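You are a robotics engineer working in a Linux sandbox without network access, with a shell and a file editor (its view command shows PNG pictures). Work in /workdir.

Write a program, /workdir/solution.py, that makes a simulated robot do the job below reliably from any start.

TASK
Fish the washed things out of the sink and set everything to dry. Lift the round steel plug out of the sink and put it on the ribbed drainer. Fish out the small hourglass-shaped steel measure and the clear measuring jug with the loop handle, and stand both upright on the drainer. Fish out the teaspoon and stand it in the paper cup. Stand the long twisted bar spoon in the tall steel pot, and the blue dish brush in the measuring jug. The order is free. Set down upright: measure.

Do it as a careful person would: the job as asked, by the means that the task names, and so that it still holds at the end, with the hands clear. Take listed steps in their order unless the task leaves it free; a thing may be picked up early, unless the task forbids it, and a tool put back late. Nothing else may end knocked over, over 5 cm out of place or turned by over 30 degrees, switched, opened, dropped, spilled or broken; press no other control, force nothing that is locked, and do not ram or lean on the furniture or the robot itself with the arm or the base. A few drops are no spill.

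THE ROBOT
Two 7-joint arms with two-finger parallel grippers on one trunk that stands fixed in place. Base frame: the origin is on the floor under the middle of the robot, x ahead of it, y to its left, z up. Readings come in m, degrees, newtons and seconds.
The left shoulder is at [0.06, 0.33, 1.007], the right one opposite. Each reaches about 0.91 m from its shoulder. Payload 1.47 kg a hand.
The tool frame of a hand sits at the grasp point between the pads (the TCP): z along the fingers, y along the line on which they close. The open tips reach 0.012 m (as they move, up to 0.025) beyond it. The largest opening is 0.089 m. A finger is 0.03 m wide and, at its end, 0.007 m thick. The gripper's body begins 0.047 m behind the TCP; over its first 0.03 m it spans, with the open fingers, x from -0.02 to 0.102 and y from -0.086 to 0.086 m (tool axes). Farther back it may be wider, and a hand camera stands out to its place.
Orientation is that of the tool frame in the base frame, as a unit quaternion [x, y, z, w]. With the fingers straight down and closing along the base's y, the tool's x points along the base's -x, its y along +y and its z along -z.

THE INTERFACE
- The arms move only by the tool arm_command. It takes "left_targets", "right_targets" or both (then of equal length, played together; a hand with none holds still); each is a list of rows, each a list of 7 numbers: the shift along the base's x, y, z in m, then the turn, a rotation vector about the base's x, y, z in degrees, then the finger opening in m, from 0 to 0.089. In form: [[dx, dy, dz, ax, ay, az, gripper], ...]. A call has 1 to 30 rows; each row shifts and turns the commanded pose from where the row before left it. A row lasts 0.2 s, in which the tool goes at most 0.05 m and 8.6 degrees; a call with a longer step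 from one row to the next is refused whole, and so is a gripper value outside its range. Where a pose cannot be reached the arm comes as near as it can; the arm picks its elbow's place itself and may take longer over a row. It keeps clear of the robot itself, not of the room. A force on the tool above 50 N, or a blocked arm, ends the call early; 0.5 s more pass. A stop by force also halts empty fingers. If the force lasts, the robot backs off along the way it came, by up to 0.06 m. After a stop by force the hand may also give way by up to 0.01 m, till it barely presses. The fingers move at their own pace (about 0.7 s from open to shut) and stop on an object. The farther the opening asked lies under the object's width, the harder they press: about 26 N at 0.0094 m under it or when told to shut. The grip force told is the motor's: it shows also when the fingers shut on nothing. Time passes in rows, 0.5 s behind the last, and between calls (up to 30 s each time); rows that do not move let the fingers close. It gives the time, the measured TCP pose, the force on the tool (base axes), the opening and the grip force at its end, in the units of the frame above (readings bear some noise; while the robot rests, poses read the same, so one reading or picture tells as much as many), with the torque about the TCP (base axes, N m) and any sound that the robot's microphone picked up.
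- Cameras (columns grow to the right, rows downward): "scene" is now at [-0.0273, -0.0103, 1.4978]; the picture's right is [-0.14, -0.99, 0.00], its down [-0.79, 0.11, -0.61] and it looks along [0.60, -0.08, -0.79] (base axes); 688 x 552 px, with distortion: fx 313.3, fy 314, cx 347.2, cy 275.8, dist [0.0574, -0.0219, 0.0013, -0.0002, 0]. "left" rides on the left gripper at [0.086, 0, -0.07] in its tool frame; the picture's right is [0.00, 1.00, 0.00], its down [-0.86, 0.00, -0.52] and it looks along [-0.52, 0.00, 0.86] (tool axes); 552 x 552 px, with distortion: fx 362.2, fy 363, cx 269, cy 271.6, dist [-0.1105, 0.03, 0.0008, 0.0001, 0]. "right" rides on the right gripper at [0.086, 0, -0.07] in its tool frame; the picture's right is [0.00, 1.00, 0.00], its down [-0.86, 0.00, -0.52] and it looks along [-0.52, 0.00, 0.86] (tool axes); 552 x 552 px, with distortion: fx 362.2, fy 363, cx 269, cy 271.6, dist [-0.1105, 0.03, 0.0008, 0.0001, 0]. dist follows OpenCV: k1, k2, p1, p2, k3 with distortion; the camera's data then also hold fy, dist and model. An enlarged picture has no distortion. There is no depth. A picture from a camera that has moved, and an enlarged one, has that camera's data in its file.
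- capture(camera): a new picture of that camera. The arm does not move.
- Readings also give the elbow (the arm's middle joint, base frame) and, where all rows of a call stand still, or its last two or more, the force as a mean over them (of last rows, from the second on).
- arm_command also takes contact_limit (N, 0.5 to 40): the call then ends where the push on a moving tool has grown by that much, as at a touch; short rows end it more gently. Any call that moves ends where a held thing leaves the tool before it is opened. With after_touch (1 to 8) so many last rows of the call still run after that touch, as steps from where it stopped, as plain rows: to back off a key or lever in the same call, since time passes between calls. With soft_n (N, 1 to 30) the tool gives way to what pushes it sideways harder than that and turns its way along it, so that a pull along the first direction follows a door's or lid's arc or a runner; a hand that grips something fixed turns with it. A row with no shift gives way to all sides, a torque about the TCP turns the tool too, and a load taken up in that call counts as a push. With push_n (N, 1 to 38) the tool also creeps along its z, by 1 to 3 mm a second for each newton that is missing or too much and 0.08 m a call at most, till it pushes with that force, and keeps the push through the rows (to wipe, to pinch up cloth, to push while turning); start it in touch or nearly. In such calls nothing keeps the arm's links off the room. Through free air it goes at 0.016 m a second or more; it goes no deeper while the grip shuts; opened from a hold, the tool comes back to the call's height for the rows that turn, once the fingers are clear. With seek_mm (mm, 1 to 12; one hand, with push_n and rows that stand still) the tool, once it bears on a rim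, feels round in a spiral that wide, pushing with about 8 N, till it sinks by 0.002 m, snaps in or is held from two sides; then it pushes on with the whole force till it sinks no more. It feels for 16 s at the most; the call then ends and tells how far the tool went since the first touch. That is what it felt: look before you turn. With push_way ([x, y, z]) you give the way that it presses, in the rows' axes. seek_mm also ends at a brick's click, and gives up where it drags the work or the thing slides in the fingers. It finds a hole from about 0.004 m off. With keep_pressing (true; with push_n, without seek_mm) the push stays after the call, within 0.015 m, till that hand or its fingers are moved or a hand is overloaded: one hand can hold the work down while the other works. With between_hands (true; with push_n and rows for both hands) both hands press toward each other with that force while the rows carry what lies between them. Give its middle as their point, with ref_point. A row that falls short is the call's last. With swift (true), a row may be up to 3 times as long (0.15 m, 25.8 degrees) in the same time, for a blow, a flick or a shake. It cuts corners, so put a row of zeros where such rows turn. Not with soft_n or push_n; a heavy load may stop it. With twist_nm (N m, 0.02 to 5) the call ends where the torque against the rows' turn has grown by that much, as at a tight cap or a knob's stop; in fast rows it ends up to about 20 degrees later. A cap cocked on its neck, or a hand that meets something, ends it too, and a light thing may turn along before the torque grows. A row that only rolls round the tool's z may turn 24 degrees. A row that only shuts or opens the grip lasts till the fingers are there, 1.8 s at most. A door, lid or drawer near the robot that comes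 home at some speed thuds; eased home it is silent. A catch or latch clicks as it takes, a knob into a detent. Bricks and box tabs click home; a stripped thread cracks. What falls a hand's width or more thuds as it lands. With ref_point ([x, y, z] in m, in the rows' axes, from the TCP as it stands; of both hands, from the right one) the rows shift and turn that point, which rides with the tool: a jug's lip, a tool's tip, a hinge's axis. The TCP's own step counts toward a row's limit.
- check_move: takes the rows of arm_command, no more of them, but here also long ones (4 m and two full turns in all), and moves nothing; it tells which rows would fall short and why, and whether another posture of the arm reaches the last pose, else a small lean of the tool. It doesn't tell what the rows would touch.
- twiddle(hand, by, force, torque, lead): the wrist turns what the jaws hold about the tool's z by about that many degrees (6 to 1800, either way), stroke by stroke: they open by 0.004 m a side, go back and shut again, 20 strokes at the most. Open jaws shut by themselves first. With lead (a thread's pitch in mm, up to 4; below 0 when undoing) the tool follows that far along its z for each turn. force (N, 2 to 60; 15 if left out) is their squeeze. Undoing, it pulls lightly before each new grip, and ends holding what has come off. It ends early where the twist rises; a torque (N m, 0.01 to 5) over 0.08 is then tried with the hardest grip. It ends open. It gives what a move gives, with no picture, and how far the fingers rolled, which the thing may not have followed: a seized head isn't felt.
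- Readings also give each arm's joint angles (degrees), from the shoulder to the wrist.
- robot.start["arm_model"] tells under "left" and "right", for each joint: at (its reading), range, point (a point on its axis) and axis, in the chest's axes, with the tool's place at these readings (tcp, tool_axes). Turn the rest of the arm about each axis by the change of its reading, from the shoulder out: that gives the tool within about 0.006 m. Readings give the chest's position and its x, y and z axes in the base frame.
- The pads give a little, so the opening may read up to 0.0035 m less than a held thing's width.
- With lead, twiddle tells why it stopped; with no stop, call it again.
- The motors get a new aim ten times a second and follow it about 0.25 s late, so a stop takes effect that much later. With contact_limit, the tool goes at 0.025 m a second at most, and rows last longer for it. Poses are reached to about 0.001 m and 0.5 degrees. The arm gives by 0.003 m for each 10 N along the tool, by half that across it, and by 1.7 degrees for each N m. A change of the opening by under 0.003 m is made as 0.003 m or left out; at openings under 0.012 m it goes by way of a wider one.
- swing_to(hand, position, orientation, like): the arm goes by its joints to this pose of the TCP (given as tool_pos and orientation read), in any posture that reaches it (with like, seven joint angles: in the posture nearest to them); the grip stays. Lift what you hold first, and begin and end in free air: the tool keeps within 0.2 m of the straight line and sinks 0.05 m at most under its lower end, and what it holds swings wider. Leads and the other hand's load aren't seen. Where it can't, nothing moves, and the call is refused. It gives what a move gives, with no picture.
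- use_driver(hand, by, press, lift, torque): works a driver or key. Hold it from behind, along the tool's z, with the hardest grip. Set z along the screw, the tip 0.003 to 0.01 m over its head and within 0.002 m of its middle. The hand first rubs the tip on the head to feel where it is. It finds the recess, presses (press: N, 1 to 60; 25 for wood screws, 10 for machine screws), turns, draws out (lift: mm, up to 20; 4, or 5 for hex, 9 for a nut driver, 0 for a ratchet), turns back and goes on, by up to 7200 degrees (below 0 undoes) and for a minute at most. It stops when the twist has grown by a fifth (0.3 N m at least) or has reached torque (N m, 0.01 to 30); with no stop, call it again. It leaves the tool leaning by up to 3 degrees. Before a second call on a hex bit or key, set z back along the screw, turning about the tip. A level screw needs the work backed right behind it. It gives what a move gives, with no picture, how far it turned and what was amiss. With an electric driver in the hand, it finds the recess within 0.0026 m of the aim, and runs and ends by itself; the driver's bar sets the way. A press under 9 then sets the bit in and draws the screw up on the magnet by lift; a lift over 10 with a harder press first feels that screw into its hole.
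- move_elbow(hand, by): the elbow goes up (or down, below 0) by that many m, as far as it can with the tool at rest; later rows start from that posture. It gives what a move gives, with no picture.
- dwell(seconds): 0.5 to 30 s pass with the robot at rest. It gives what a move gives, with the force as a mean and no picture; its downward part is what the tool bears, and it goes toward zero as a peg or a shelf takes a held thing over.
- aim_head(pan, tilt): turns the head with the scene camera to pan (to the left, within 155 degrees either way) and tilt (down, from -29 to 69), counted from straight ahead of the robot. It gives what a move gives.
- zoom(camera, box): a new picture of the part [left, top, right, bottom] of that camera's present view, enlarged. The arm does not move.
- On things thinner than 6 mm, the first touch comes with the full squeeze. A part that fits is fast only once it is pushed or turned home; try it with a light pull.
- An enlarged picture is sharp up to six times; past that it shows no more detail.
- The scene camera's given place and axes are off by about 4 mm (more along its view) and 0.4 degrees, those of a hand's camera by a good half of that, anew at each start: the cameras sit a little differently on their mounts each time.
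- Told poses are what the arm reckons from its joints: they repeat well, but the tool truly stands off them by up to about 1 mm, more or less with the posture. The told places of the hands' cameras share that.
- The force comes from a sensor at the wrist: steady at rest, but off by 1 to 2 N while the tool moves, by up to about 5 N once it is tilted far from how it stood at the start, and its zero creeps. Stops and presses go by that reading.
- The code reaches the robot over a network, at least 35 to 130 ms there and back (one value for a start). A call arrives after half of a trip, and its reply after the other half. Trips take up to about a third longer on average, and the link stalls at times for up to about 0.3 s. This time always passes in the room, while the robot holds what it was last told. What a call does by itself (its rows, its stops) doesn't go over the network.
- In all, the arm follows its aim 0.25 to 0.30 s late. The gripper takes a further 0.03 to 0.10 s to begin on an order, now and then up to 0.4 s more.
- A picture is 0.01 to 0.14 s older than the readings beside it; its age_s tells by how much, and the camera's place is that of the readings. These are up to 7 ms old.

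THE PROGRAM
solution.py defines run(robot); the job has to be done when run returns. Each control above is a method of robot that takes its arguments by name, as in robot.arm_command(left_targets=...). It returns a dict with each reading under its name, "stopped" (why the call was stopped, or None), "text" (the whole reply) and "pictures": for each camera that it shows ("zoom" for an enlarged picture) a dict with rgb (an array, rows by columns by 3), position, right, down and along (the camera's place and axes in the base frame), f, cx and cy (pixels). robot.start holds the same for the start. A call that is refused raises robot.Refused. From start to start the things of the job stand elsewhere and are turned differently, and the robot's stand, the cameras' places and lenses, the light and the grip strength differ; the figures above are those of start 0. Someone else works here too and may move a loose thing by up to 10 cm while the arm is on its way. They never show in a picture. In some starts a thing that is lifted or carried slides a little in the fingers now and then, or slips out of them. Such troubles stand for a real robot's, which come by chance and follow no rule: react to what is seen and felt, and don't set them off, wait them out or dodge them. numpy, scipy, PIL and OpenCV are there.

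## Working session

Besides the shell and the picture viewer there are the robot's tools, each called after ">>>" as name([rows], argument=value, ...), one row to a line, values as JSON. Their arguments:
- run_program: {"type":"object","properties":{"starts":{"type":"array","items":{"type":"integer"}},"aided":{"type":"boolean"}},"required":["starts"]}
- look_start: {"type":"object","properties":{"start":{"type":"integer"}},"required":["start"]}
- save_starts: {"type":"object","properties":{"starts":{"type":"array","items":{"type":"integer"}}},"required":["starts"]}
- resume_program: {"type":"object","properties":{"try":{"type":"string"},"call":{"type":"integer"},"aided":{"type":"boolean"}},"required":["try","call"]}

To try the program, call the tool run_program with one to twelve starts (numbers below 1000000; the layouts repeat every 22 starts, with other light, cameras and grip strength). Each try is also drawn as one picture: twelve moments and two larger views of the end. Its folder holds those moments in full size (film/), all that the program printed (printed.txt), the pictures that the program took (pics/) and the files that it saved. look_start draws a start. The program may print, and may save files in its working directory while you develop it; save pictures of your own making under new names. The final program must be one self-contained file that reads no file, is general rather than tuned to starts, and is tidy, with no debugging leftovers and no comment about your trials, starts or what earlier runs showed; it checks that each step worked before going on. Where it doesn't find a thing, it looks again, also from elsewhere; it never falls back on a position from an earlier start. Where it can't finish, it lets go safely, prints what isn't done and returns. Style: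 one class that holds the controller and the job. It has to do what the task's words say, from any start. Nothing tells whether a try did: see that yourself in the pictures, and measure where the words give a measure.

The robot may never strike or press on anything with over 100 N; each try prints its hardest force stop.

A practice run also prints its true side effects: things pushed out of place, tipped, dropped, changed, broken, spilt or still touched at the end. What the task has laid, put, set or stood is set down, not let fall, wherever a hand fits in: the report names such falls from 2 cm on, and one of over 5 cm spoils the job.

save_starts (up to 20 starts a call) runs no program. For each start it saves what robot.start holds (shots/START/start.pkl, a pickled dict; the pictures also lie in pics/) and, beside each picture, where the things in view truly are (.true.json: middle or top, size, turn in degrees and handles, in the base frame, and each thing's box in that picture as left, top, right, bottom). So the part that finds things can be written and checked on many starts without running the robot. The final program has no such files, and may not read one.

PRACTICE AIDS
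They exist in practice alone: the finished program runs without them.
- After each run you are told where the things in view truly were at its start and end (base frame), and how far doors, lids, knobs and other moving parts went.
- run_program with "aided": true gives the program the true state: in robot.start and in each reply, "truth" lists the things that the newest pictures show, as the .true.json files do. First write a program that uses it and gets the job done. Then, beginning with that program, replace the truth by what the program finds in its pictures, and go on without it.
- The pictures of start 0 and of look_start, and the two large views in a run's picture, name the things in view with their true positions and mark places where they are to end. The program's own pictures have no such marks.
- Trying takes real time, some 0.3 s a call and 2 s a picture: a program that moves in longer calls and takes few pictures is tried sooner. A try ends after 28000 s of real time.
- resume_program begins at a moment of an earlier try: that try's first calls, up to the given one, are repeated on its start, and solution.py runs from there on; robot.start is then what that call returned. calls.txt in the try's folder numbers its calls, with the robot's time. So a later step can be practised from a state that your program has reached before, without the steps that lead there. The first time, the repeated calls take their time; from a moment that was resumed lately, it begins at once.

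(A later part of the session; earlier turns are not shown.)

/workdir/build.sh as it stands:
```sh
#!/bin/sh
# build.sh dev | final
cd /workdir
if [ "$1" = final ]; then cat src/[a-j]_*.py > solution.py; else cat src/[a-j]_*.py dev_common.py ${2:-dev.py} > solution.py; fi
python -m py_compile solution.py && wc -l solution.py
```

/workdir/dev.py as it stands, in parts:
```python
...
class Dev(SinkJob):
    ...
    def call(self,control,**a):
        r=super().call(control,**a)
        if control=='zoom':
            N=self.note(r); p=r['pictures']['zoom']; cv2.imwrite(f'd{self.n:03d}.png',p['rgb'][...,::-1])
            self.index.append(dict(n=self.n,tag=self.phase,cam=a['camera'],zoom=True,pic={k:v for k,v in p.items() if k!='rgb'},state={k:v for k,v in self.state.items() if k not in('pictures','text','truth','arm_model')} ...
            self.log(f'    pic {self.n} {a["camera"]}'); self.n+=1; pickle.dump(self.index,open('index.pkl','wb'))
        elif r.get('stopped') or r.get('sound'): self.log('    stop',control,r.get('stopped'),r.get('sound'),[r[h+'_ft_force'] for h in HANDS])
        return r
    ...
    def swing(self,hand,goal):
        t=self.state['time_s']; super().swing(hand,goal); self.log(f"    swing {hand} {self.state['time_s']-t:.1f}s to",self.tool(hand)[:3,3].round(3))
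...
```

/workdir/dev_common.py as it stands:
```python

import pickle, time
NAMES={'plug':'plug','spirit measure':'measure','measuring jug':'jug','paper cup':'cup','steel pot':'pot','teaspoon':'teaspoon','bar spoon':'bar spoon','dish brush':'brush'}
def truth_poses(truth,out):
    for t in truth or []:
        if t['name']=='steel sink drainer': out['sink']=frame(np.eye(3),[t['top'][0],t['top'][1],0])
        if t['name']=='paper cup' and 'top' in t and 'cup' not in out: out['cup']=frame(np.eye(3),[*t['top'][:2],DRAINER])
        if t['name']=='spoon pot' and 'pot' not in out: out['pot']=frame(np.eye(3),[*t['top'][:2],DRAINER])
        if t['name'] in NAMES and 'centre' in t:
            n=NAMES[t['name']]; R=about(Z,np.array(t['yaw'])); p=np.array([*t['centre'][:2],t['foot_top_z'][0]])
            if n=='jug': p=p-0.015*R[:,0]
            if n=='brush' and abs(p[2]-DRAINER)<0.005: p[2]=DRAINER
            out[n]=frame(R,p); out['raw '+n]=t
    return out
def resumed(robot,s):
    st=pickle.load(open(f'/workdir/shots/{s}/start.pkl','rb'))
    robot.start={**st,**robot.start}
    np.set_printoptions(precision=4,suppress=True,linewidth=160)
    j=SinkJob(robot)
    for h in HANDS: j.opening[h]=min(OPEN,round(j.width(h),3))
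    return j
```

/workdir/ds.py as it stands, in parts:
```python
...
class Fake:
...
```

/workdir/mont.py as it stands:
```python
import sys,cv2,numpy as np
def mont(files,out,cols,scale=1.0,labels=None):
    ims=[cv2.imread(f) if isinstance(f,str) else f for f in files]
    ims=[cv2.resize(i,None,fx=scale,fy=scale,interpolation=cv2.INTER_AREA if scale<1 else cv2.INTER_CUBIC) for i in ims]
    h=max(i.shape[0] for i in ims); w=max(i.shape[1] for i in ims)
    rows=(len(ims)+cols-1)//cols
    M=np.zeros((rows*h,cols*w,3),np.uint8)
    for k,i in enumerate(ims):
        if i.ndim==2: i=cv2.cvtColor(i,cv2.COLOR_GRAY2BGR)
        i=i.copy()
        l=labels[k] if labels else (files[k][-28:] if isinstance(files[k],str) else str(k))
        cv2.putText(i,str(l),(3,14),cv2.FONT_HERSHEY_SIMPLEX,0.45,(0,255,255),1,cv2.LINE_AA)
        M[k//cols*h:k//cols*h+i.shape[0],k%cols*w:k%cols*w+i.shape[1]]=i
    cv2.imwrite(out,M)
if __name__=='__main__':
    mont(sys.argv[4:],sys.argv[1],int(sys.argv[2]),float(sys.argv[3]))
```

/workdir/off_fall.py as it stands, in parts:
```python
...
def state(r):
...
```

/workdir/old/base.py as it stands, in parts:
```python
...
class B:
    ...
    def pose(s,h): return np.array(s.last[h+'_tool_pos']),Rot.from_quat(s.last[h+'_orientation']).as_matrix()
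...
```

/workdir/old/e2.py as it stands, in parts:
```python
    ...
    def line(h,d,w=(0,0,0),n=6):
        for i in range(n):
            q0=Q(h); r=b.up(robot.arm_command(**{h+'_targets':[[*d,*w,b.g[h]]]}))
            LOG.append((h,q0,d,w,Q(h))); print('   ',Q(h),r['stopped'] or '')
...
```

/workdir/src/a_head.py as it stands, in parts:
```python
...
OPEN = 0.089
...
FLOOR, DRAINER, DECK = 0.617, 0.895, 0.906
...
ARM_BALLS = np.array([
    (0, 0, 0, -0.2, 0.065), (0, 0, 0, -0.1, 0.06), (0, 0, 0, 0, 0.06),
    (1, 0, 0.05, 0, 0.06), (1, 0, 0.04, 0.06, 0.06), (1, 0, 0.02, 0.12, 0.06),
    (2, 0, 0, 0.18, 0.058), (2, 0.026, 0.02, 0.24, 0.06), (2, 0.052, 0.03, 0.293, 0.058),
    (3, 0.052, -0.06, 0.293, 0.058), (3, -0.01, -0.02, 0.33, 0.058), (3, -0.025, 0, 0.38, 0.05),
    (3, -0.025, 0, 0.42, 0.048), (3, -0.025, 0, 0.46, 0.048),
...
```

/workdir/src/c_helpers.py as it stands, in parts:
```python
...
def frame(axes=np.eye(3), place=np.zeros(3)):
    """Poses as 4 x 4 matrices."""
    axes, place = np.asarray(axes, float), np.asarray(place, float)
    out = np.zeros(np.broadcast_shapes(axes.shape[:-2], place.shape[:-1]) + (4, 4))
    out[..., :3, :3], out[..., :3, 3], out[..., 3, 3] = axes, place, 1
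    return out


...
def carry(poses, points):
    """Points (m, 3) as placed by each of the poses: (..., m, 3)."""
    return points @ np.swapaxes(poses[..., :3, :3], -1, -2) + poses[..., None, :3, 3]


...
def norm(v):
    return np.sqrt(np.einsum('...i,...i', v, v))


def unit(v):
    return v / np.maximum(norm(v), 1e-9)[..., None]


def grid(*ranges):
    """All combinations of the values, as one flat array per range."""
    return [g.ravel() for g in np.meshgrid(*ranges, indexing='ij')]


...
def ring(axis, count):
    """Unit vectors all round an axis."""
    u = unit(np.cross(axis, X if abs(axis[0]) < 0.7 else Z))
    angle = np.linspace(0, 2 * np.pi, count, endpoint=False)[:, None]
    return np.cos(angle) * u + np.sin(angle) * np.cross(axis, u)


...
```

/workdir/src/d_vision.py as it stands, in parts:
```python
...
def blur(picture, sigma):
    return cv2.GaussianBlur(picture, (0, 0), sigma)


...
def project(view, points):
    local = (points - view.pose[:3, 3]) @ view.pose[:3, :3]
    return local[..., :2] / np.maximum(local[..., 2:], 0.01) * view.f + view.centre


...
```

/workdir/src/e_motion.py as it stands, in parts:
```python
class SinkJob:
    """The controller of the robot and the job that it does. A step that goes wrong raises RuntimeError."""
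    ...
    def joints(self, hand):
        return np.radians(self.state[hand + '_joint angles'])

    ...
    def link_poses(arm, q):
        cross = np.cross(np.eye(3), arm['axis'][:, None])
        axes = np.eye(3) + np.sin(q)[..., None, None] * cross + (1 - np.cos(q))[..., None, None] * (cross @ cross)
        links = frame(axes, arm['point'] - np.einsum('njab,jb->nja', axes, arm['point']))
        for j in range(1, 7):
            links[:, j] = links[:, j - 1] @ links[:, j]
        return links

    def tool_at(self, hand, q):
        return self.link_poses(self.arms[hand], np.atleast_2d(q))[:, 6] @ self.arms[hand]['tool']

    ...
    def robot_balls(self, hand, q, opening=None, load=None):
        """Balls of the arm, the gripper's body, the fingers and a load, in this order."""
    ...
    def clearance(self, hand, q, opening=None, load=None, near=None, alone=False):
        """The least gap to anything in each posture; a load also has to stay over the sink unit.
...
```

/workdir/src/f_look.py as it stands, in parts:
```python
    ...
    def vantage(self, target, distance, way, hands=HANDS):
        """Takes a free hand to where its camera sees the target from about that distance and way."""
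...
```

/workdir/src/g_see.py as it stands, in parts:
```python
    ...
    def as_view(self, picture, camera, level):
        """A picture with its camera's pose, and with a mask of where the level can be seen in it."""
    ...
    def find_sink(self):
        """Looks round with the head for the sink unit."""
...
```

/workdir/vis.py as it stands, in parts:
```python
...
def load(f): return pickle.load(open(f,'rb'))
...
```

View /workdir/v/a.png

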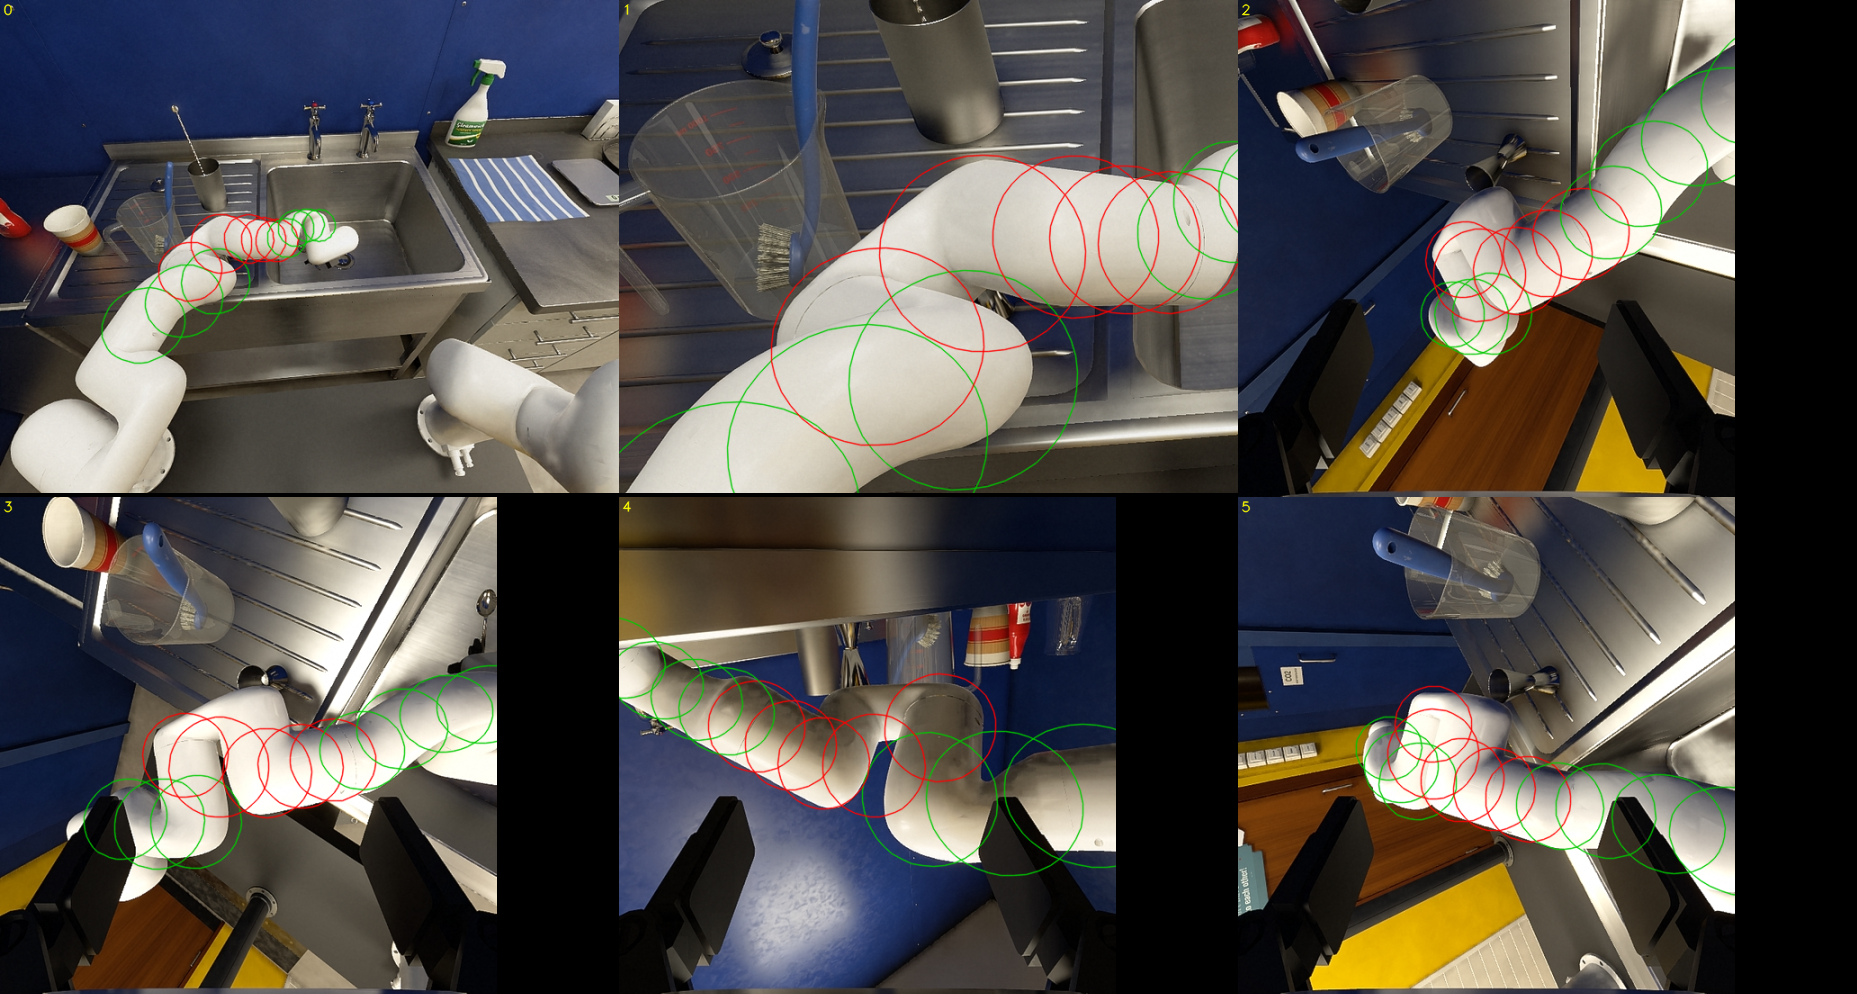

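```bash
cd /workdir; cat > e13.py <<'EOF'
def run(robot):
    j=SinkJob(robot); j.find_sink()
    out=[]
    def shot(cam,box):
        r=j.call('zoom',camera=cam,box=box); p=r['pictures']['zoom']; out.append((cam,p,{k:v for k,v in j.state.items() if k not in('pictures','truth','arm_model','text')}))
    j.call('aim_head',pan=40,tilt=30)
    print(j.vantage(np.array([0.2,0.33,1.2]),0.55,(0.45,-1,0.05),['right']))
    rng=np.random.default_rng(3); n=0
    lo,hi=np.radians([-70,-30,-140,35,-150,-50,-100]),np.radians([40,75,140,175,150,140,100])
    while n<44:
        q=rng.uniform(lo,hi)
        if j.clearance('left',q[None])[0]<0.08 or j.tool_at('left',q)[0,0,3]<0.1 or j.tool_at('left',q)[0,2,3]<1.05: continue
        try: j.swing('left',q)
        except RuntimeError as e: print(str(e)[:60]); continue
        j.call('dwell',seconds=0.5)
        shot('scene',[0,0,688,552]); shot('right',[0,0,552,552]); n+=1
    print(j.state.get('hardest press of base, trunk or arm so far'))
    pickle.dump(out,open('out.pkl','wb'))
EOF
./build.sh dev e13.py
```

```text
1720 solution.py
```

>>> run_program(starts=[142], aided=true)

```text
start 142: the program ran to its end; ended at 355 s after 265 calls; force stops 0; side effects: none; picture: runs/037_start142/film.png
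truly, at the start (base frame, m): plug middle [0.657, -0.19, 0.63], turned 126.0 degrees; steel sink drainer top [0.631, 0.32, 0.895], turned -90.0 degrees; spirit measure middle [0.775, -0.024, 0.661], turned 0.0 degrees; bar spoon middle [0.477, 0.172, 0.9], turned 148.0 degrees; spoon pot top [0.683, 0.215, 0.899], turned 166.0 degrees; teaspoon middle [0.508, -0.062, 0.624], turned -45.0 degrees; paper cup top [0.528, 0.521, 0.9], turned 165.0 degrees; measuring jug middle [0.486, -0.268, 0.689], turned 96.0 degrees; dish brush middle [0.736, 0.467, 0.915], turned -5.0 degrees; jug top [0.488, -0.283, 0.621], turned 96.0 degrees; steel pot middle [0.683, 0.215, 0.96], turned 166.0 degrees; paper cup middle [0.528, 0.521, 0.951], turned 165.0 degrees
truly, at the end (base frame, m): plug middle [0.657, -0.19, 0.63], turned 126.0 degrees; steel sink drainer top [0.631, 0.32, 0.895], turned -90.0 degrees; spirit measure middle [0.775, -0.024, 0.661], turned 0.0 degrees; bar spoon middle [0.477, 0.172, 0.9], turned 148.0 degrees; spoon pot top [0.683, 0.215, 0.899], turned 166.0 degrees; teaspoon middle [0.508, -0.062, 0.624], turned -45.0 degrees; paper cup top [0.528, 0.521, 0.9], turned 165.0 degrees; measuring jug middle [0.486, -0.268, 0.689], turned 96.0 degrees; dish brush middle [0.736, 0.467, 0.915], turned -5.0 degrees; jug top [0.488, -0.283, 0.621], turned 96.0 degrees
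truly, parts that move: steel sink hot tap head turns from 0 (shut) to 85 (open) degrees: 0 at the start, 0 to 0 on the way, 0 at the end
right
None
```

```bash
cd /workdir && ./build.sh final; ls -d runs/03*
```

```text
1681 solution.py
runs/030_start125
runs/030_start126
runs/030_start127
runs/030_start128
runs/030_start129
runs/030_start130
runs/030_start131
runs/030_start132
runs/030_start133
runs/030_start134
runs/030_start135
runs/030_start136
runs/031_start137
runs/031_start138
runs/031_start139
runs/031_start140
runs/031_start141
runs/031_start142
runs/031_start143
runs/031_start144
runs/031_start145
runs/031_start146
runs/031_start147
runs/031_start148
runs/032_start142
runs/033_start147
runs/034_start148
runs/036_start142
runs/037_start142
```

```bash
cd /workdir && cat > carve.py <<'EOF'
import sys; sys.path.append("/workdir")
exec(open('/workdir/ds.py').read())
from mont import mont
j=SinkJob(Fake(pickle.load(open('shots/142/start.pkl','rb'))))
j.sink=frame(np.eye(3),[0.631,0.32,0])
D=pickle.load(open('runs/037_start142/out.pkl','rb'))
V=[]
for cam,p,st in D:
    j.state={**j.state,**st}; v=j.as_view(p,cam,DRAINER); v.q=j.joints('left'); V.append(v)
for cam in ('scene','right'):
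    W=[v for v in V if v.camera==cam]
    S=np.array([v.rgb for v in W]); order=np.argsort(S.astype(int).sum(-1),0)[len(W)//5]
    bg=np.take_along_axis(S,order[None,...,None],0)[0]
    for v in W:
        v.bg=bg; v.mask=(np.abs(blur(v.rgb.astype(np.float32),0.8)-blur(bg.astype(np.float32),0.8)).max(-1)>25)|(v.rgb.min(-1)>120)
def draw(v,balls=None):
    im=(v.rgb*(0.45+0.55*v.mask[...,None])).astype(np.uint8)[...,::-1].copy()
    P,R=j.robot_balls('left',v.q,OPEN); loc=carry(np.linalg.inv(v.pose),P[0])
    for i in range(len(ARM_BALLS)):
        a=unit(P[0,i]-v.pose[:3,3]); d=norm(P[0,i]-v.pose[:3,3]); r=R[i]
        c=P[0,i]-a*r*r/d+ring(a,40)*r*np.sqrt(1-r*r/d/d)
        if loc[i,2]>0.1: cv2.polylines(im,[project(v,c).astype(np.int32)],True,(0,0,255) if ARM_BALLS[i,0]%2 else (0,200,0),1,cv2.LINE_AA)
    return im
if __name__=='__main__':
    mont([draw(v) for v in V[:12]],'v/a.png',4,0.7)
EOF
python carve.py
```

```text
(no output)
```

View /workdir/v/a.png

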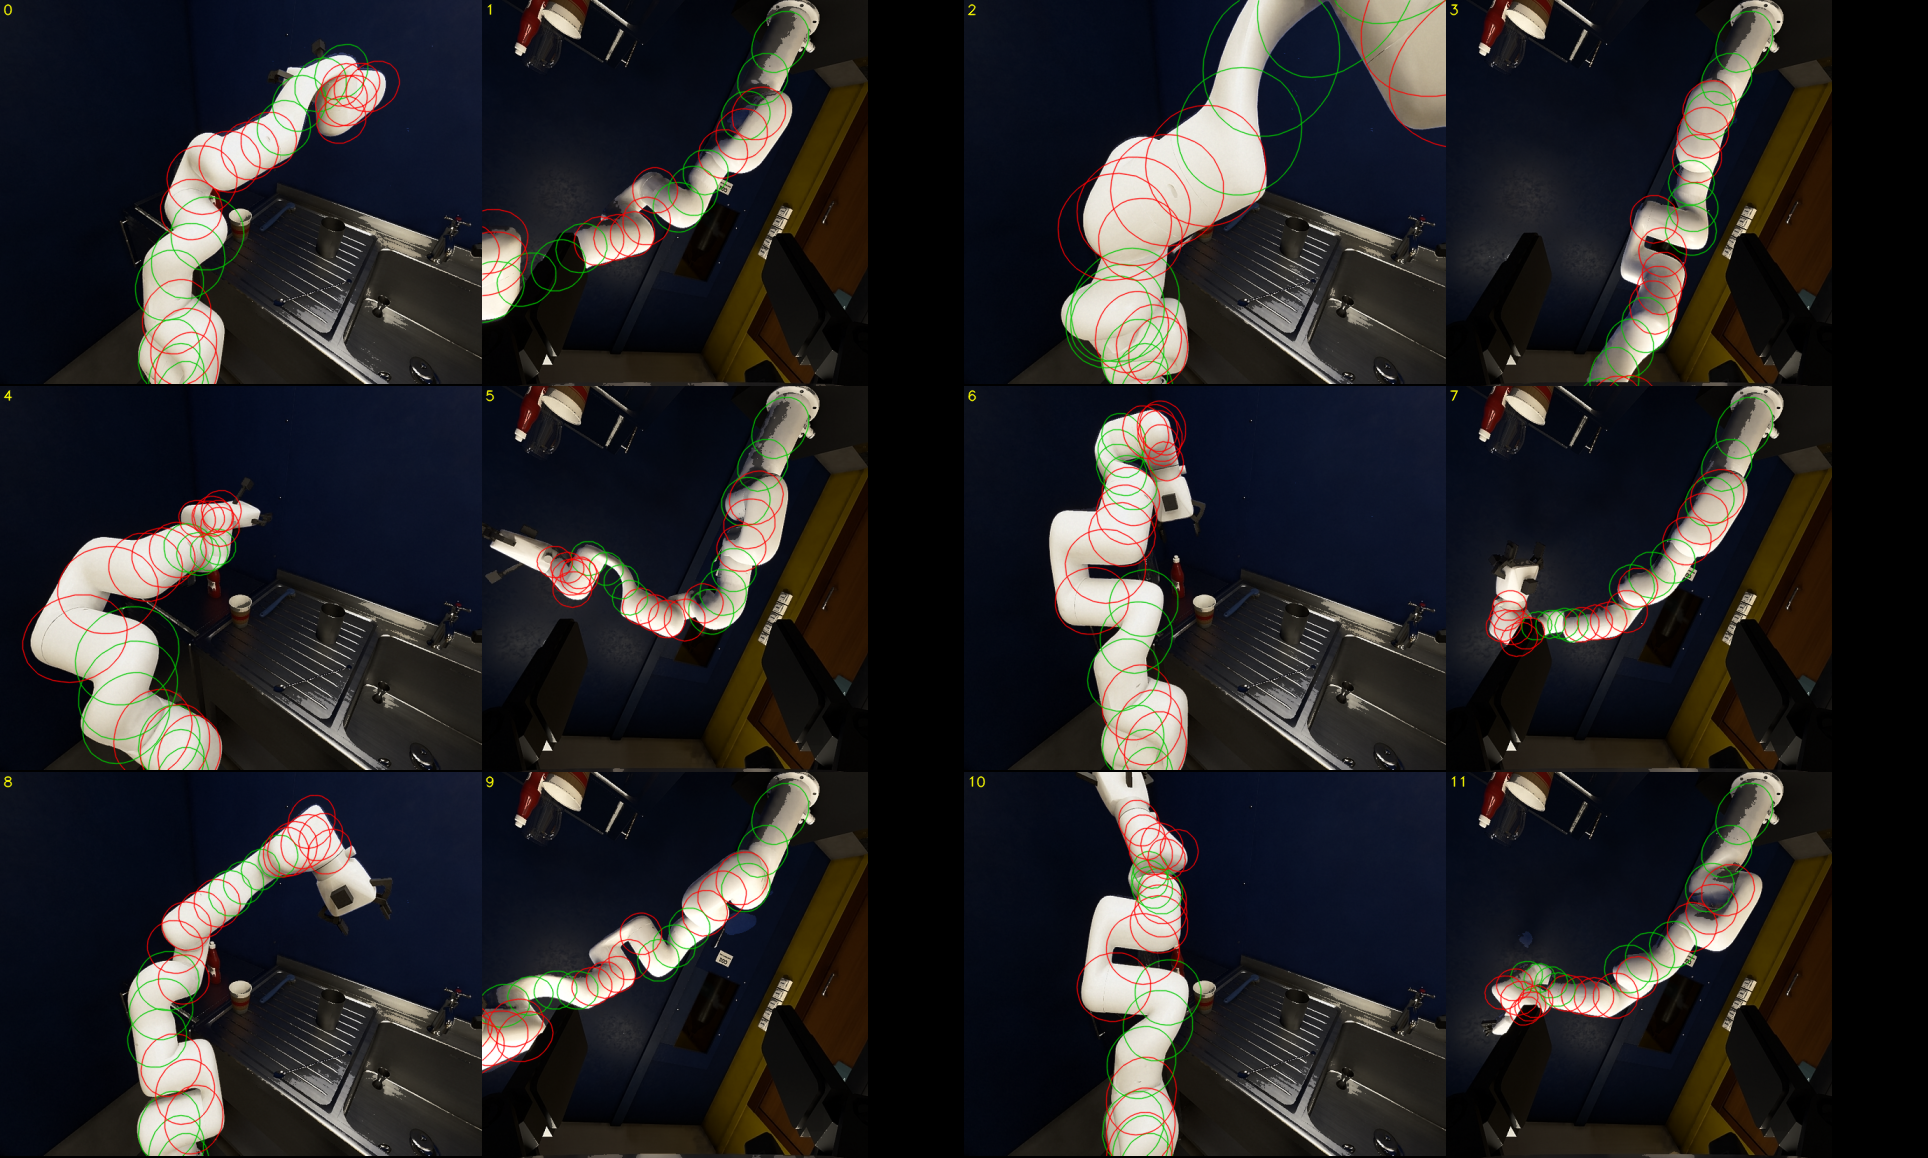

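```bash
cd /workdir && cat > carve2.py <<'EOF'
exec(open('/workdir/carve.py').read().split("if __name__")[0])
arm=j.arms['left']; print(arm['side'],(arm['point']-arm['point'][0]).round(3),arm['axis'].round(2))
boxes={1:((-.08,.08),(-.08,.14),(-.08,.21)),2:((-.08,.12),(-.11,.1),(.15,.36)),3:((-.1,.12),(-.14,.07),(.23,.5)),4:((-.09,.04),(-.12,.07),(.46,.7)),5:((-.16,.04),(-.07,.1),(.57,.74))}
out={}
for L,b in boxes.items():
    g=np.stack(grid(*[np.arange(lo,hi,0.004) for lo,hi in b]),1); p=arm['point'][0]+g*(1,arm['side'],1)
    miss=np.zeros(len(g)); seen=np.zeros(len(g))
    for v in V:
        w=carry(j.link_poses(arm,v.q[None])[0,L],p); loc=carry(np.linalg.inv(v.pose),w); uv=np.round(project(v,w)).astype(int)
        ok=(loc[:,2]>0.1)&(uv>=2).all(1)&(uv[:,0]<v.mask.shape[1]-2)&(uv[:,1]<v.mask.shape[0]-2)
        if v.camera=='right': ok&=uv[:,1]<310
        m=cv2.morphologyEx(v.mask.astype(np.uint8),cv2.MORPH_CLOSE,np.ones((5,5)))
        w_=1 if v.camera=='scene' else 0.25
        seen[ok]+=w_; miss[ok]+=w_*(m[uv[ok,1],uv[ok,0]]==0)
    out[L]=g[(miss<=0.06*seen+0.3)&(seen>8)]; print(L,len(out[L]),out[L].min(0),out[L].max(0))
pickle.dump((boxes,out),open('carved.pkl','wb'))
EOF
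python carve2.py
cat > carve3.py <<'EOF'
import sys; sys.path.append("/workdir")
exec(open('/workdir/ds.py').read())
from mont import mont
boxes,out=pickle.load(open('carved.pkl','rb')); ims=[]; lab=[]
for a,b in ((0,2),(1,2),(0,1)):
  for L,g in out.items():
    im=np.full((380,380,3),30,np.uint8); c=np.mean(boxes[L],1); s=1250
    f=lambda p:np.round(np.stack([190+s*(p[...,a]-c[a]),190-s*(p[...,b]-c[b])],-1)).astype(int)
    cnt=np.zeros((380,380),np.float32); u=f(g); np.add.at(cnt,(u[:,1],u[:,0]),1); cnt=cv2.dilate(cnt,np.ones((5,5)))
    im[cnt>0]=np.clip(90+6*cnt[cnt>0],0,255)[:,None]
    for t in np.arange(-0.2,0.8,0.05):
        p=np.full(3,t); x,y=f(p); cv2.line(im,(x,0),(x,380),(120,90,40),1); cv2.line(im,(0,y),(380,y),(120,90,40),1)
        cv2.putText(im,'%.2f'%t,(x,375),0,0.35,(255,255,0)); cv2.putText(im,'%.2f'%t,(0,y),0,0.35,(255,255,0))
    for B in ARM_BALLS:
        if abs(B[0]-L)<1: cv2.circle(im,tuple(f(B[1:4]).tolist()),int(B[4]*s),(0,0,255),1,cv2.LINE_AA)
    ims.append(im); lab.append(f'      link {L} {"xyz"[a]}{"xyz"[b]}')
mont(ims,'v/a.png',5,1,lab)
EOF
python carve3.py
```

```text
-1.0 [[ 0.     0.     0.   ]
 [-0.     0.     0.   ]
 [-0.     0.     0.293]
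 [ 0.053  0.     0.293]
 [-0.025 -0.     0.635]
 [-0.025 -0.     0.635]
 [-0.101 -0.     0.732]] [[ 0.  0. -1.]
 [-0.  1.  0.]
 [ 0.  0. -1.]
 [-0.  1.  0.]
 [-0.  0. -1.]
 [-0.  1.  0.]
 [-0. -0. -1.]]
1 46953 [-0.06  -0.064 -0.08 ] [0.048 0.112 0.208]
2 24799 [-0.044 -0.11   0.15 ] [0.096 0.062 0.358]
3 37706 [-0.068 -0.116  0.23 ] [0.1   0.064 0.498]
4 19614 [-0.082 -0.092  0.46 ] [0.018 0.052 0.696]
5 21591 [-0.152 -0.07   0.586] [0.012 0.054 0.738]
```

View /workdir/v/a.png

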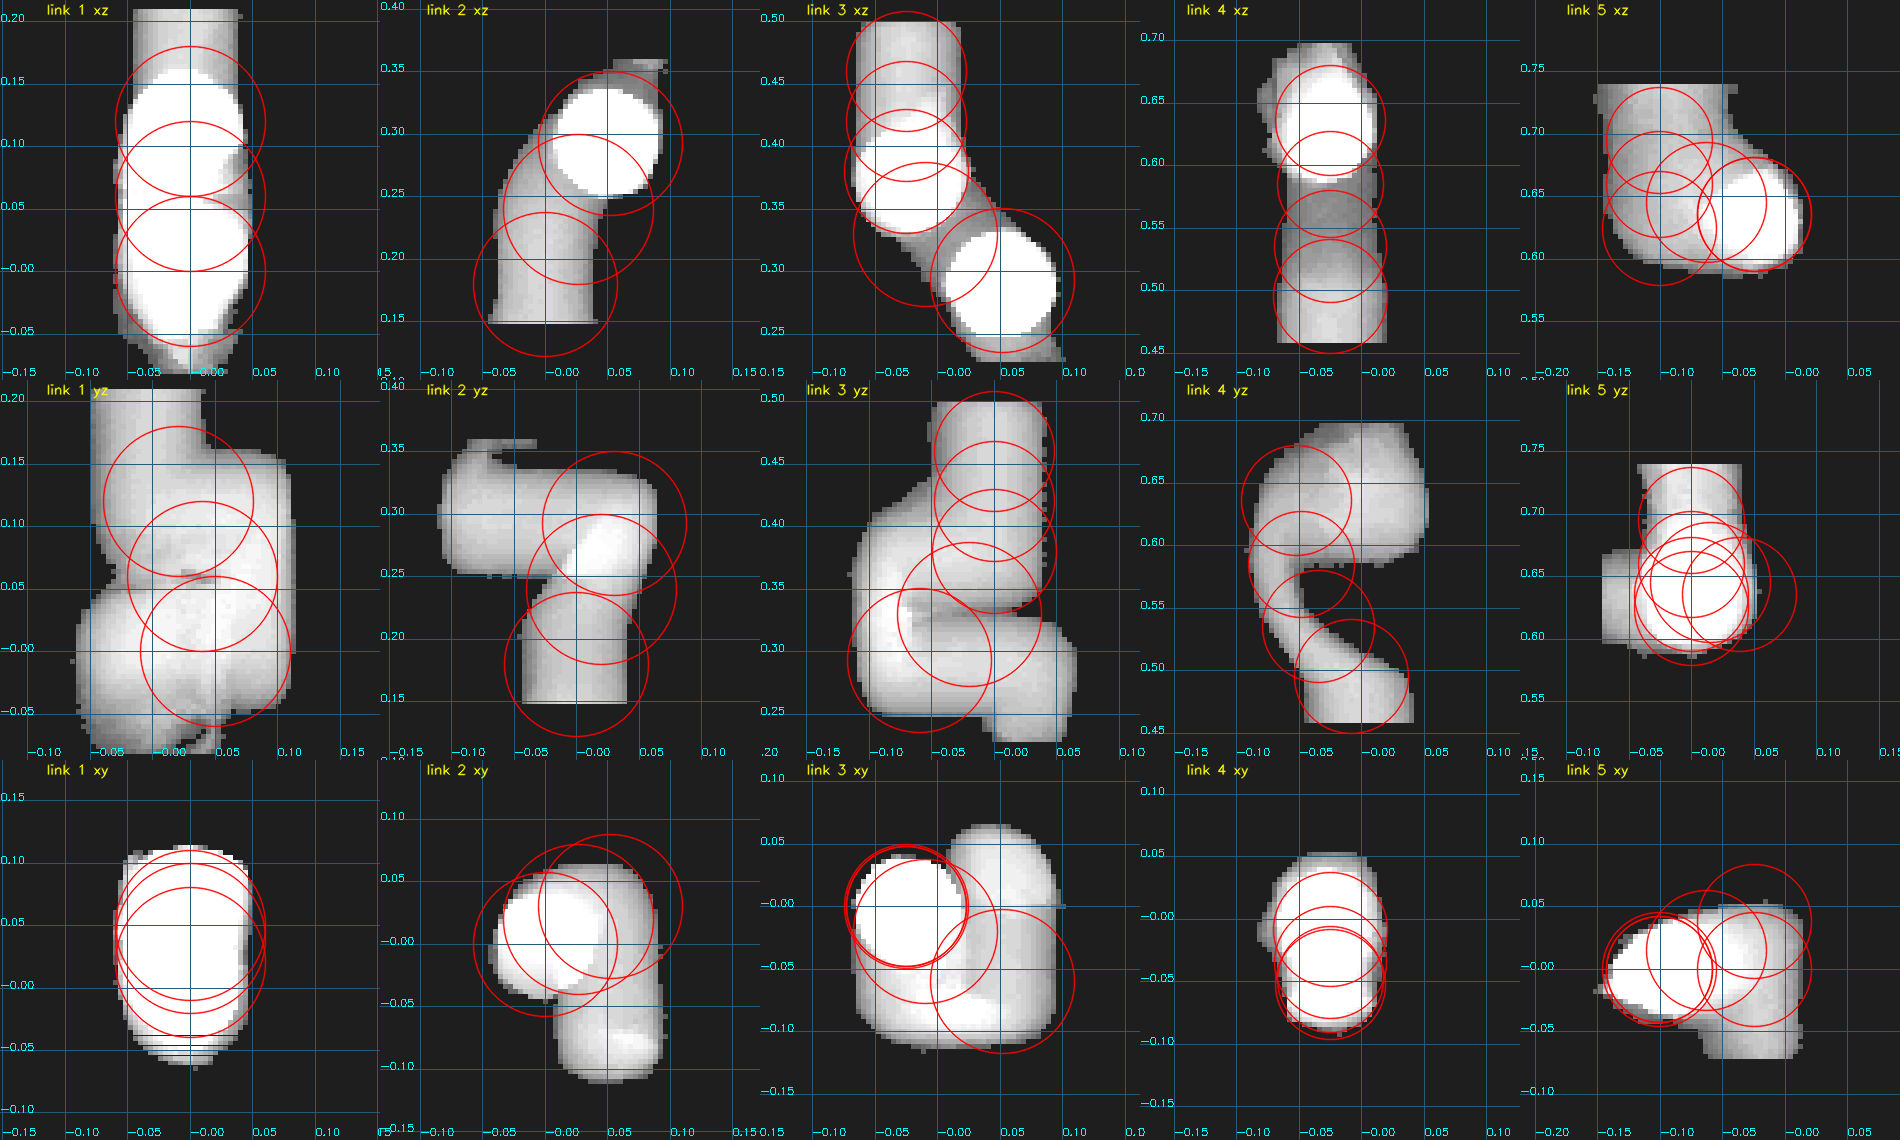

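```bash
cd /workdir && cat > carve4.py <<'EOF'
exec(open('/workdir/ds.py').read())
from scipy.spatial import ConvexHull
boxes,out=pickle.load(open('carved.pkl','rb'))
sel={1:lambda x,y,z:(z<0.178)&(z>-0.055)&((y>0.07)|(z>0.085)),2:lambda x,y,z:(z>0.175)&(z<0.34)&(y>-0.066),
     3:lambda x,y,z:(z<0.468)&(z>0.245)&((y<-0.066)|(z>0.34)),4:lambda x,y,z:(z>0.465)&(z<0.68)&((y<-0.05)|(z<0.56))&(x>-0.07),5:lambda x,y,z:(y>-0.05)&(z<0.715)}
NEW=np.array([
    (0, 0, 0, -0.2, 0.065), (0, 0, 0, -0.1, 0.06), (0, 0, 0, 0, 0.06),
    (1, 0, 0.065, 0, 0.065), (1, 0, 0.06, 0.06, 0.062), (1, 0, 0.07, 0.12, 0.06), (1, 0, 0.005, 0.12, 0.06),
    (2, 0, 0, 0.18, 0.058), (2, 0.022, 0.005, 0.24, 0.06), (2, 0.048, 0.018, 0.293, 0.056), (2, 0.04, -0.035, 0.275, 0.055),
    (3, 0.052, -0.072, 0.293, 0.054), (3, 0.012, -0.068, 0.335, 0.054), (3, -0.025, -0.07, 0.378, 0.053),
    (3, -0.02, -0.005, 0.368, 0.052),
    (3, -0.025, -0.016, 0.42, 0.057), (3, -0.025, 0, 0.46, 0.048),
    (4, -0.025, -0.008, 0.495, 0.046), (4, -0.025, -0.035, 0.535, 0.045), (4, -0.025, -0.048, 0.585, 0.043),
    (4, -0.025, -0.052, 0.636, 0.044),
    (5, -0.025, 0, 0.636, 0.046), (5, -0.025, 0.038, 0.636, 0.046), (5, -0.063, 0.015, 0.645, 0.048),
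    (5, -0.101, 0, 0.625, 0.046), (5, -0.101, 0, 0.66, 0.043), (5, -0.101, 0, 0.695, 0.043)])
rng=np.random.default_rng(0)
for L,g in out.items():
    g=g[sel[L](*g.T)]; H=ConvexHull(g); w=rng.dirichlet((1,1,1),(len(H.simplices),40)); S=np.einsum('tkv,tvi->tki',w,g[H.simplices]).reshape(-1,3)
    for nm,B in (('old',ARM_BALLS),('new',NEW)):
        B=B[np.abs(B[:,0]-L)<=1]
        r=[]
        for P in (g,S):
            d=(norm(P[:,None]-B[:,1:4])-B[:,4]).min(1); r.append('%.3f at %s'%(d.max(),P[d.argmax()]))
        print(L,nm,'shape',r[0],'hull',r[1])
EOF
python carve4.py
```

```text
1 old shape 0.037 at [-0.04   0.108  0.116] hull 0.037 at [-0.044  0.107  0.116]
1 new shape 0.010 at [-0.06   0.02   0.088] hull 0.012 at [-0.06   0.026  0.087]
2 old shape 0.009 at [-0.032 -0.018  0.242] hull 0.020 at [-0.001 -0.055  0.236]
2 new shape 0.011 at [-0.008  0.054  0.282] hull 0.012 at [-0.012  0.049  0.286]
3 old shape 0.053 at [-0.04  -0.1    0.402] hull 0.053 at [-0.041 -0.1    0.401]
3 new shape 0.005 at [ 0.024 -0.04   0.386] hull 0.024 at [ 0.051 -0.031  0.392]
4 old shape 0.007 at [-0.046 -0.08   0.552] hull 0.008 at [-0.055 -0.074  0.554]
4 new shape 0.007 at [-0.046 -0.08   0.552] hull 0.008 at [-0.055 -0.074  0.554]
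5 old shape 0.018 at [-0.048  0.026  0.71 ] hull 0.023 at [-0.042 -0.031  0.698]
5 new shape 0.018 at [-0.048  0.026  0.71 ] hull 0.023 at [-0.042 -0.031  0.698]
```

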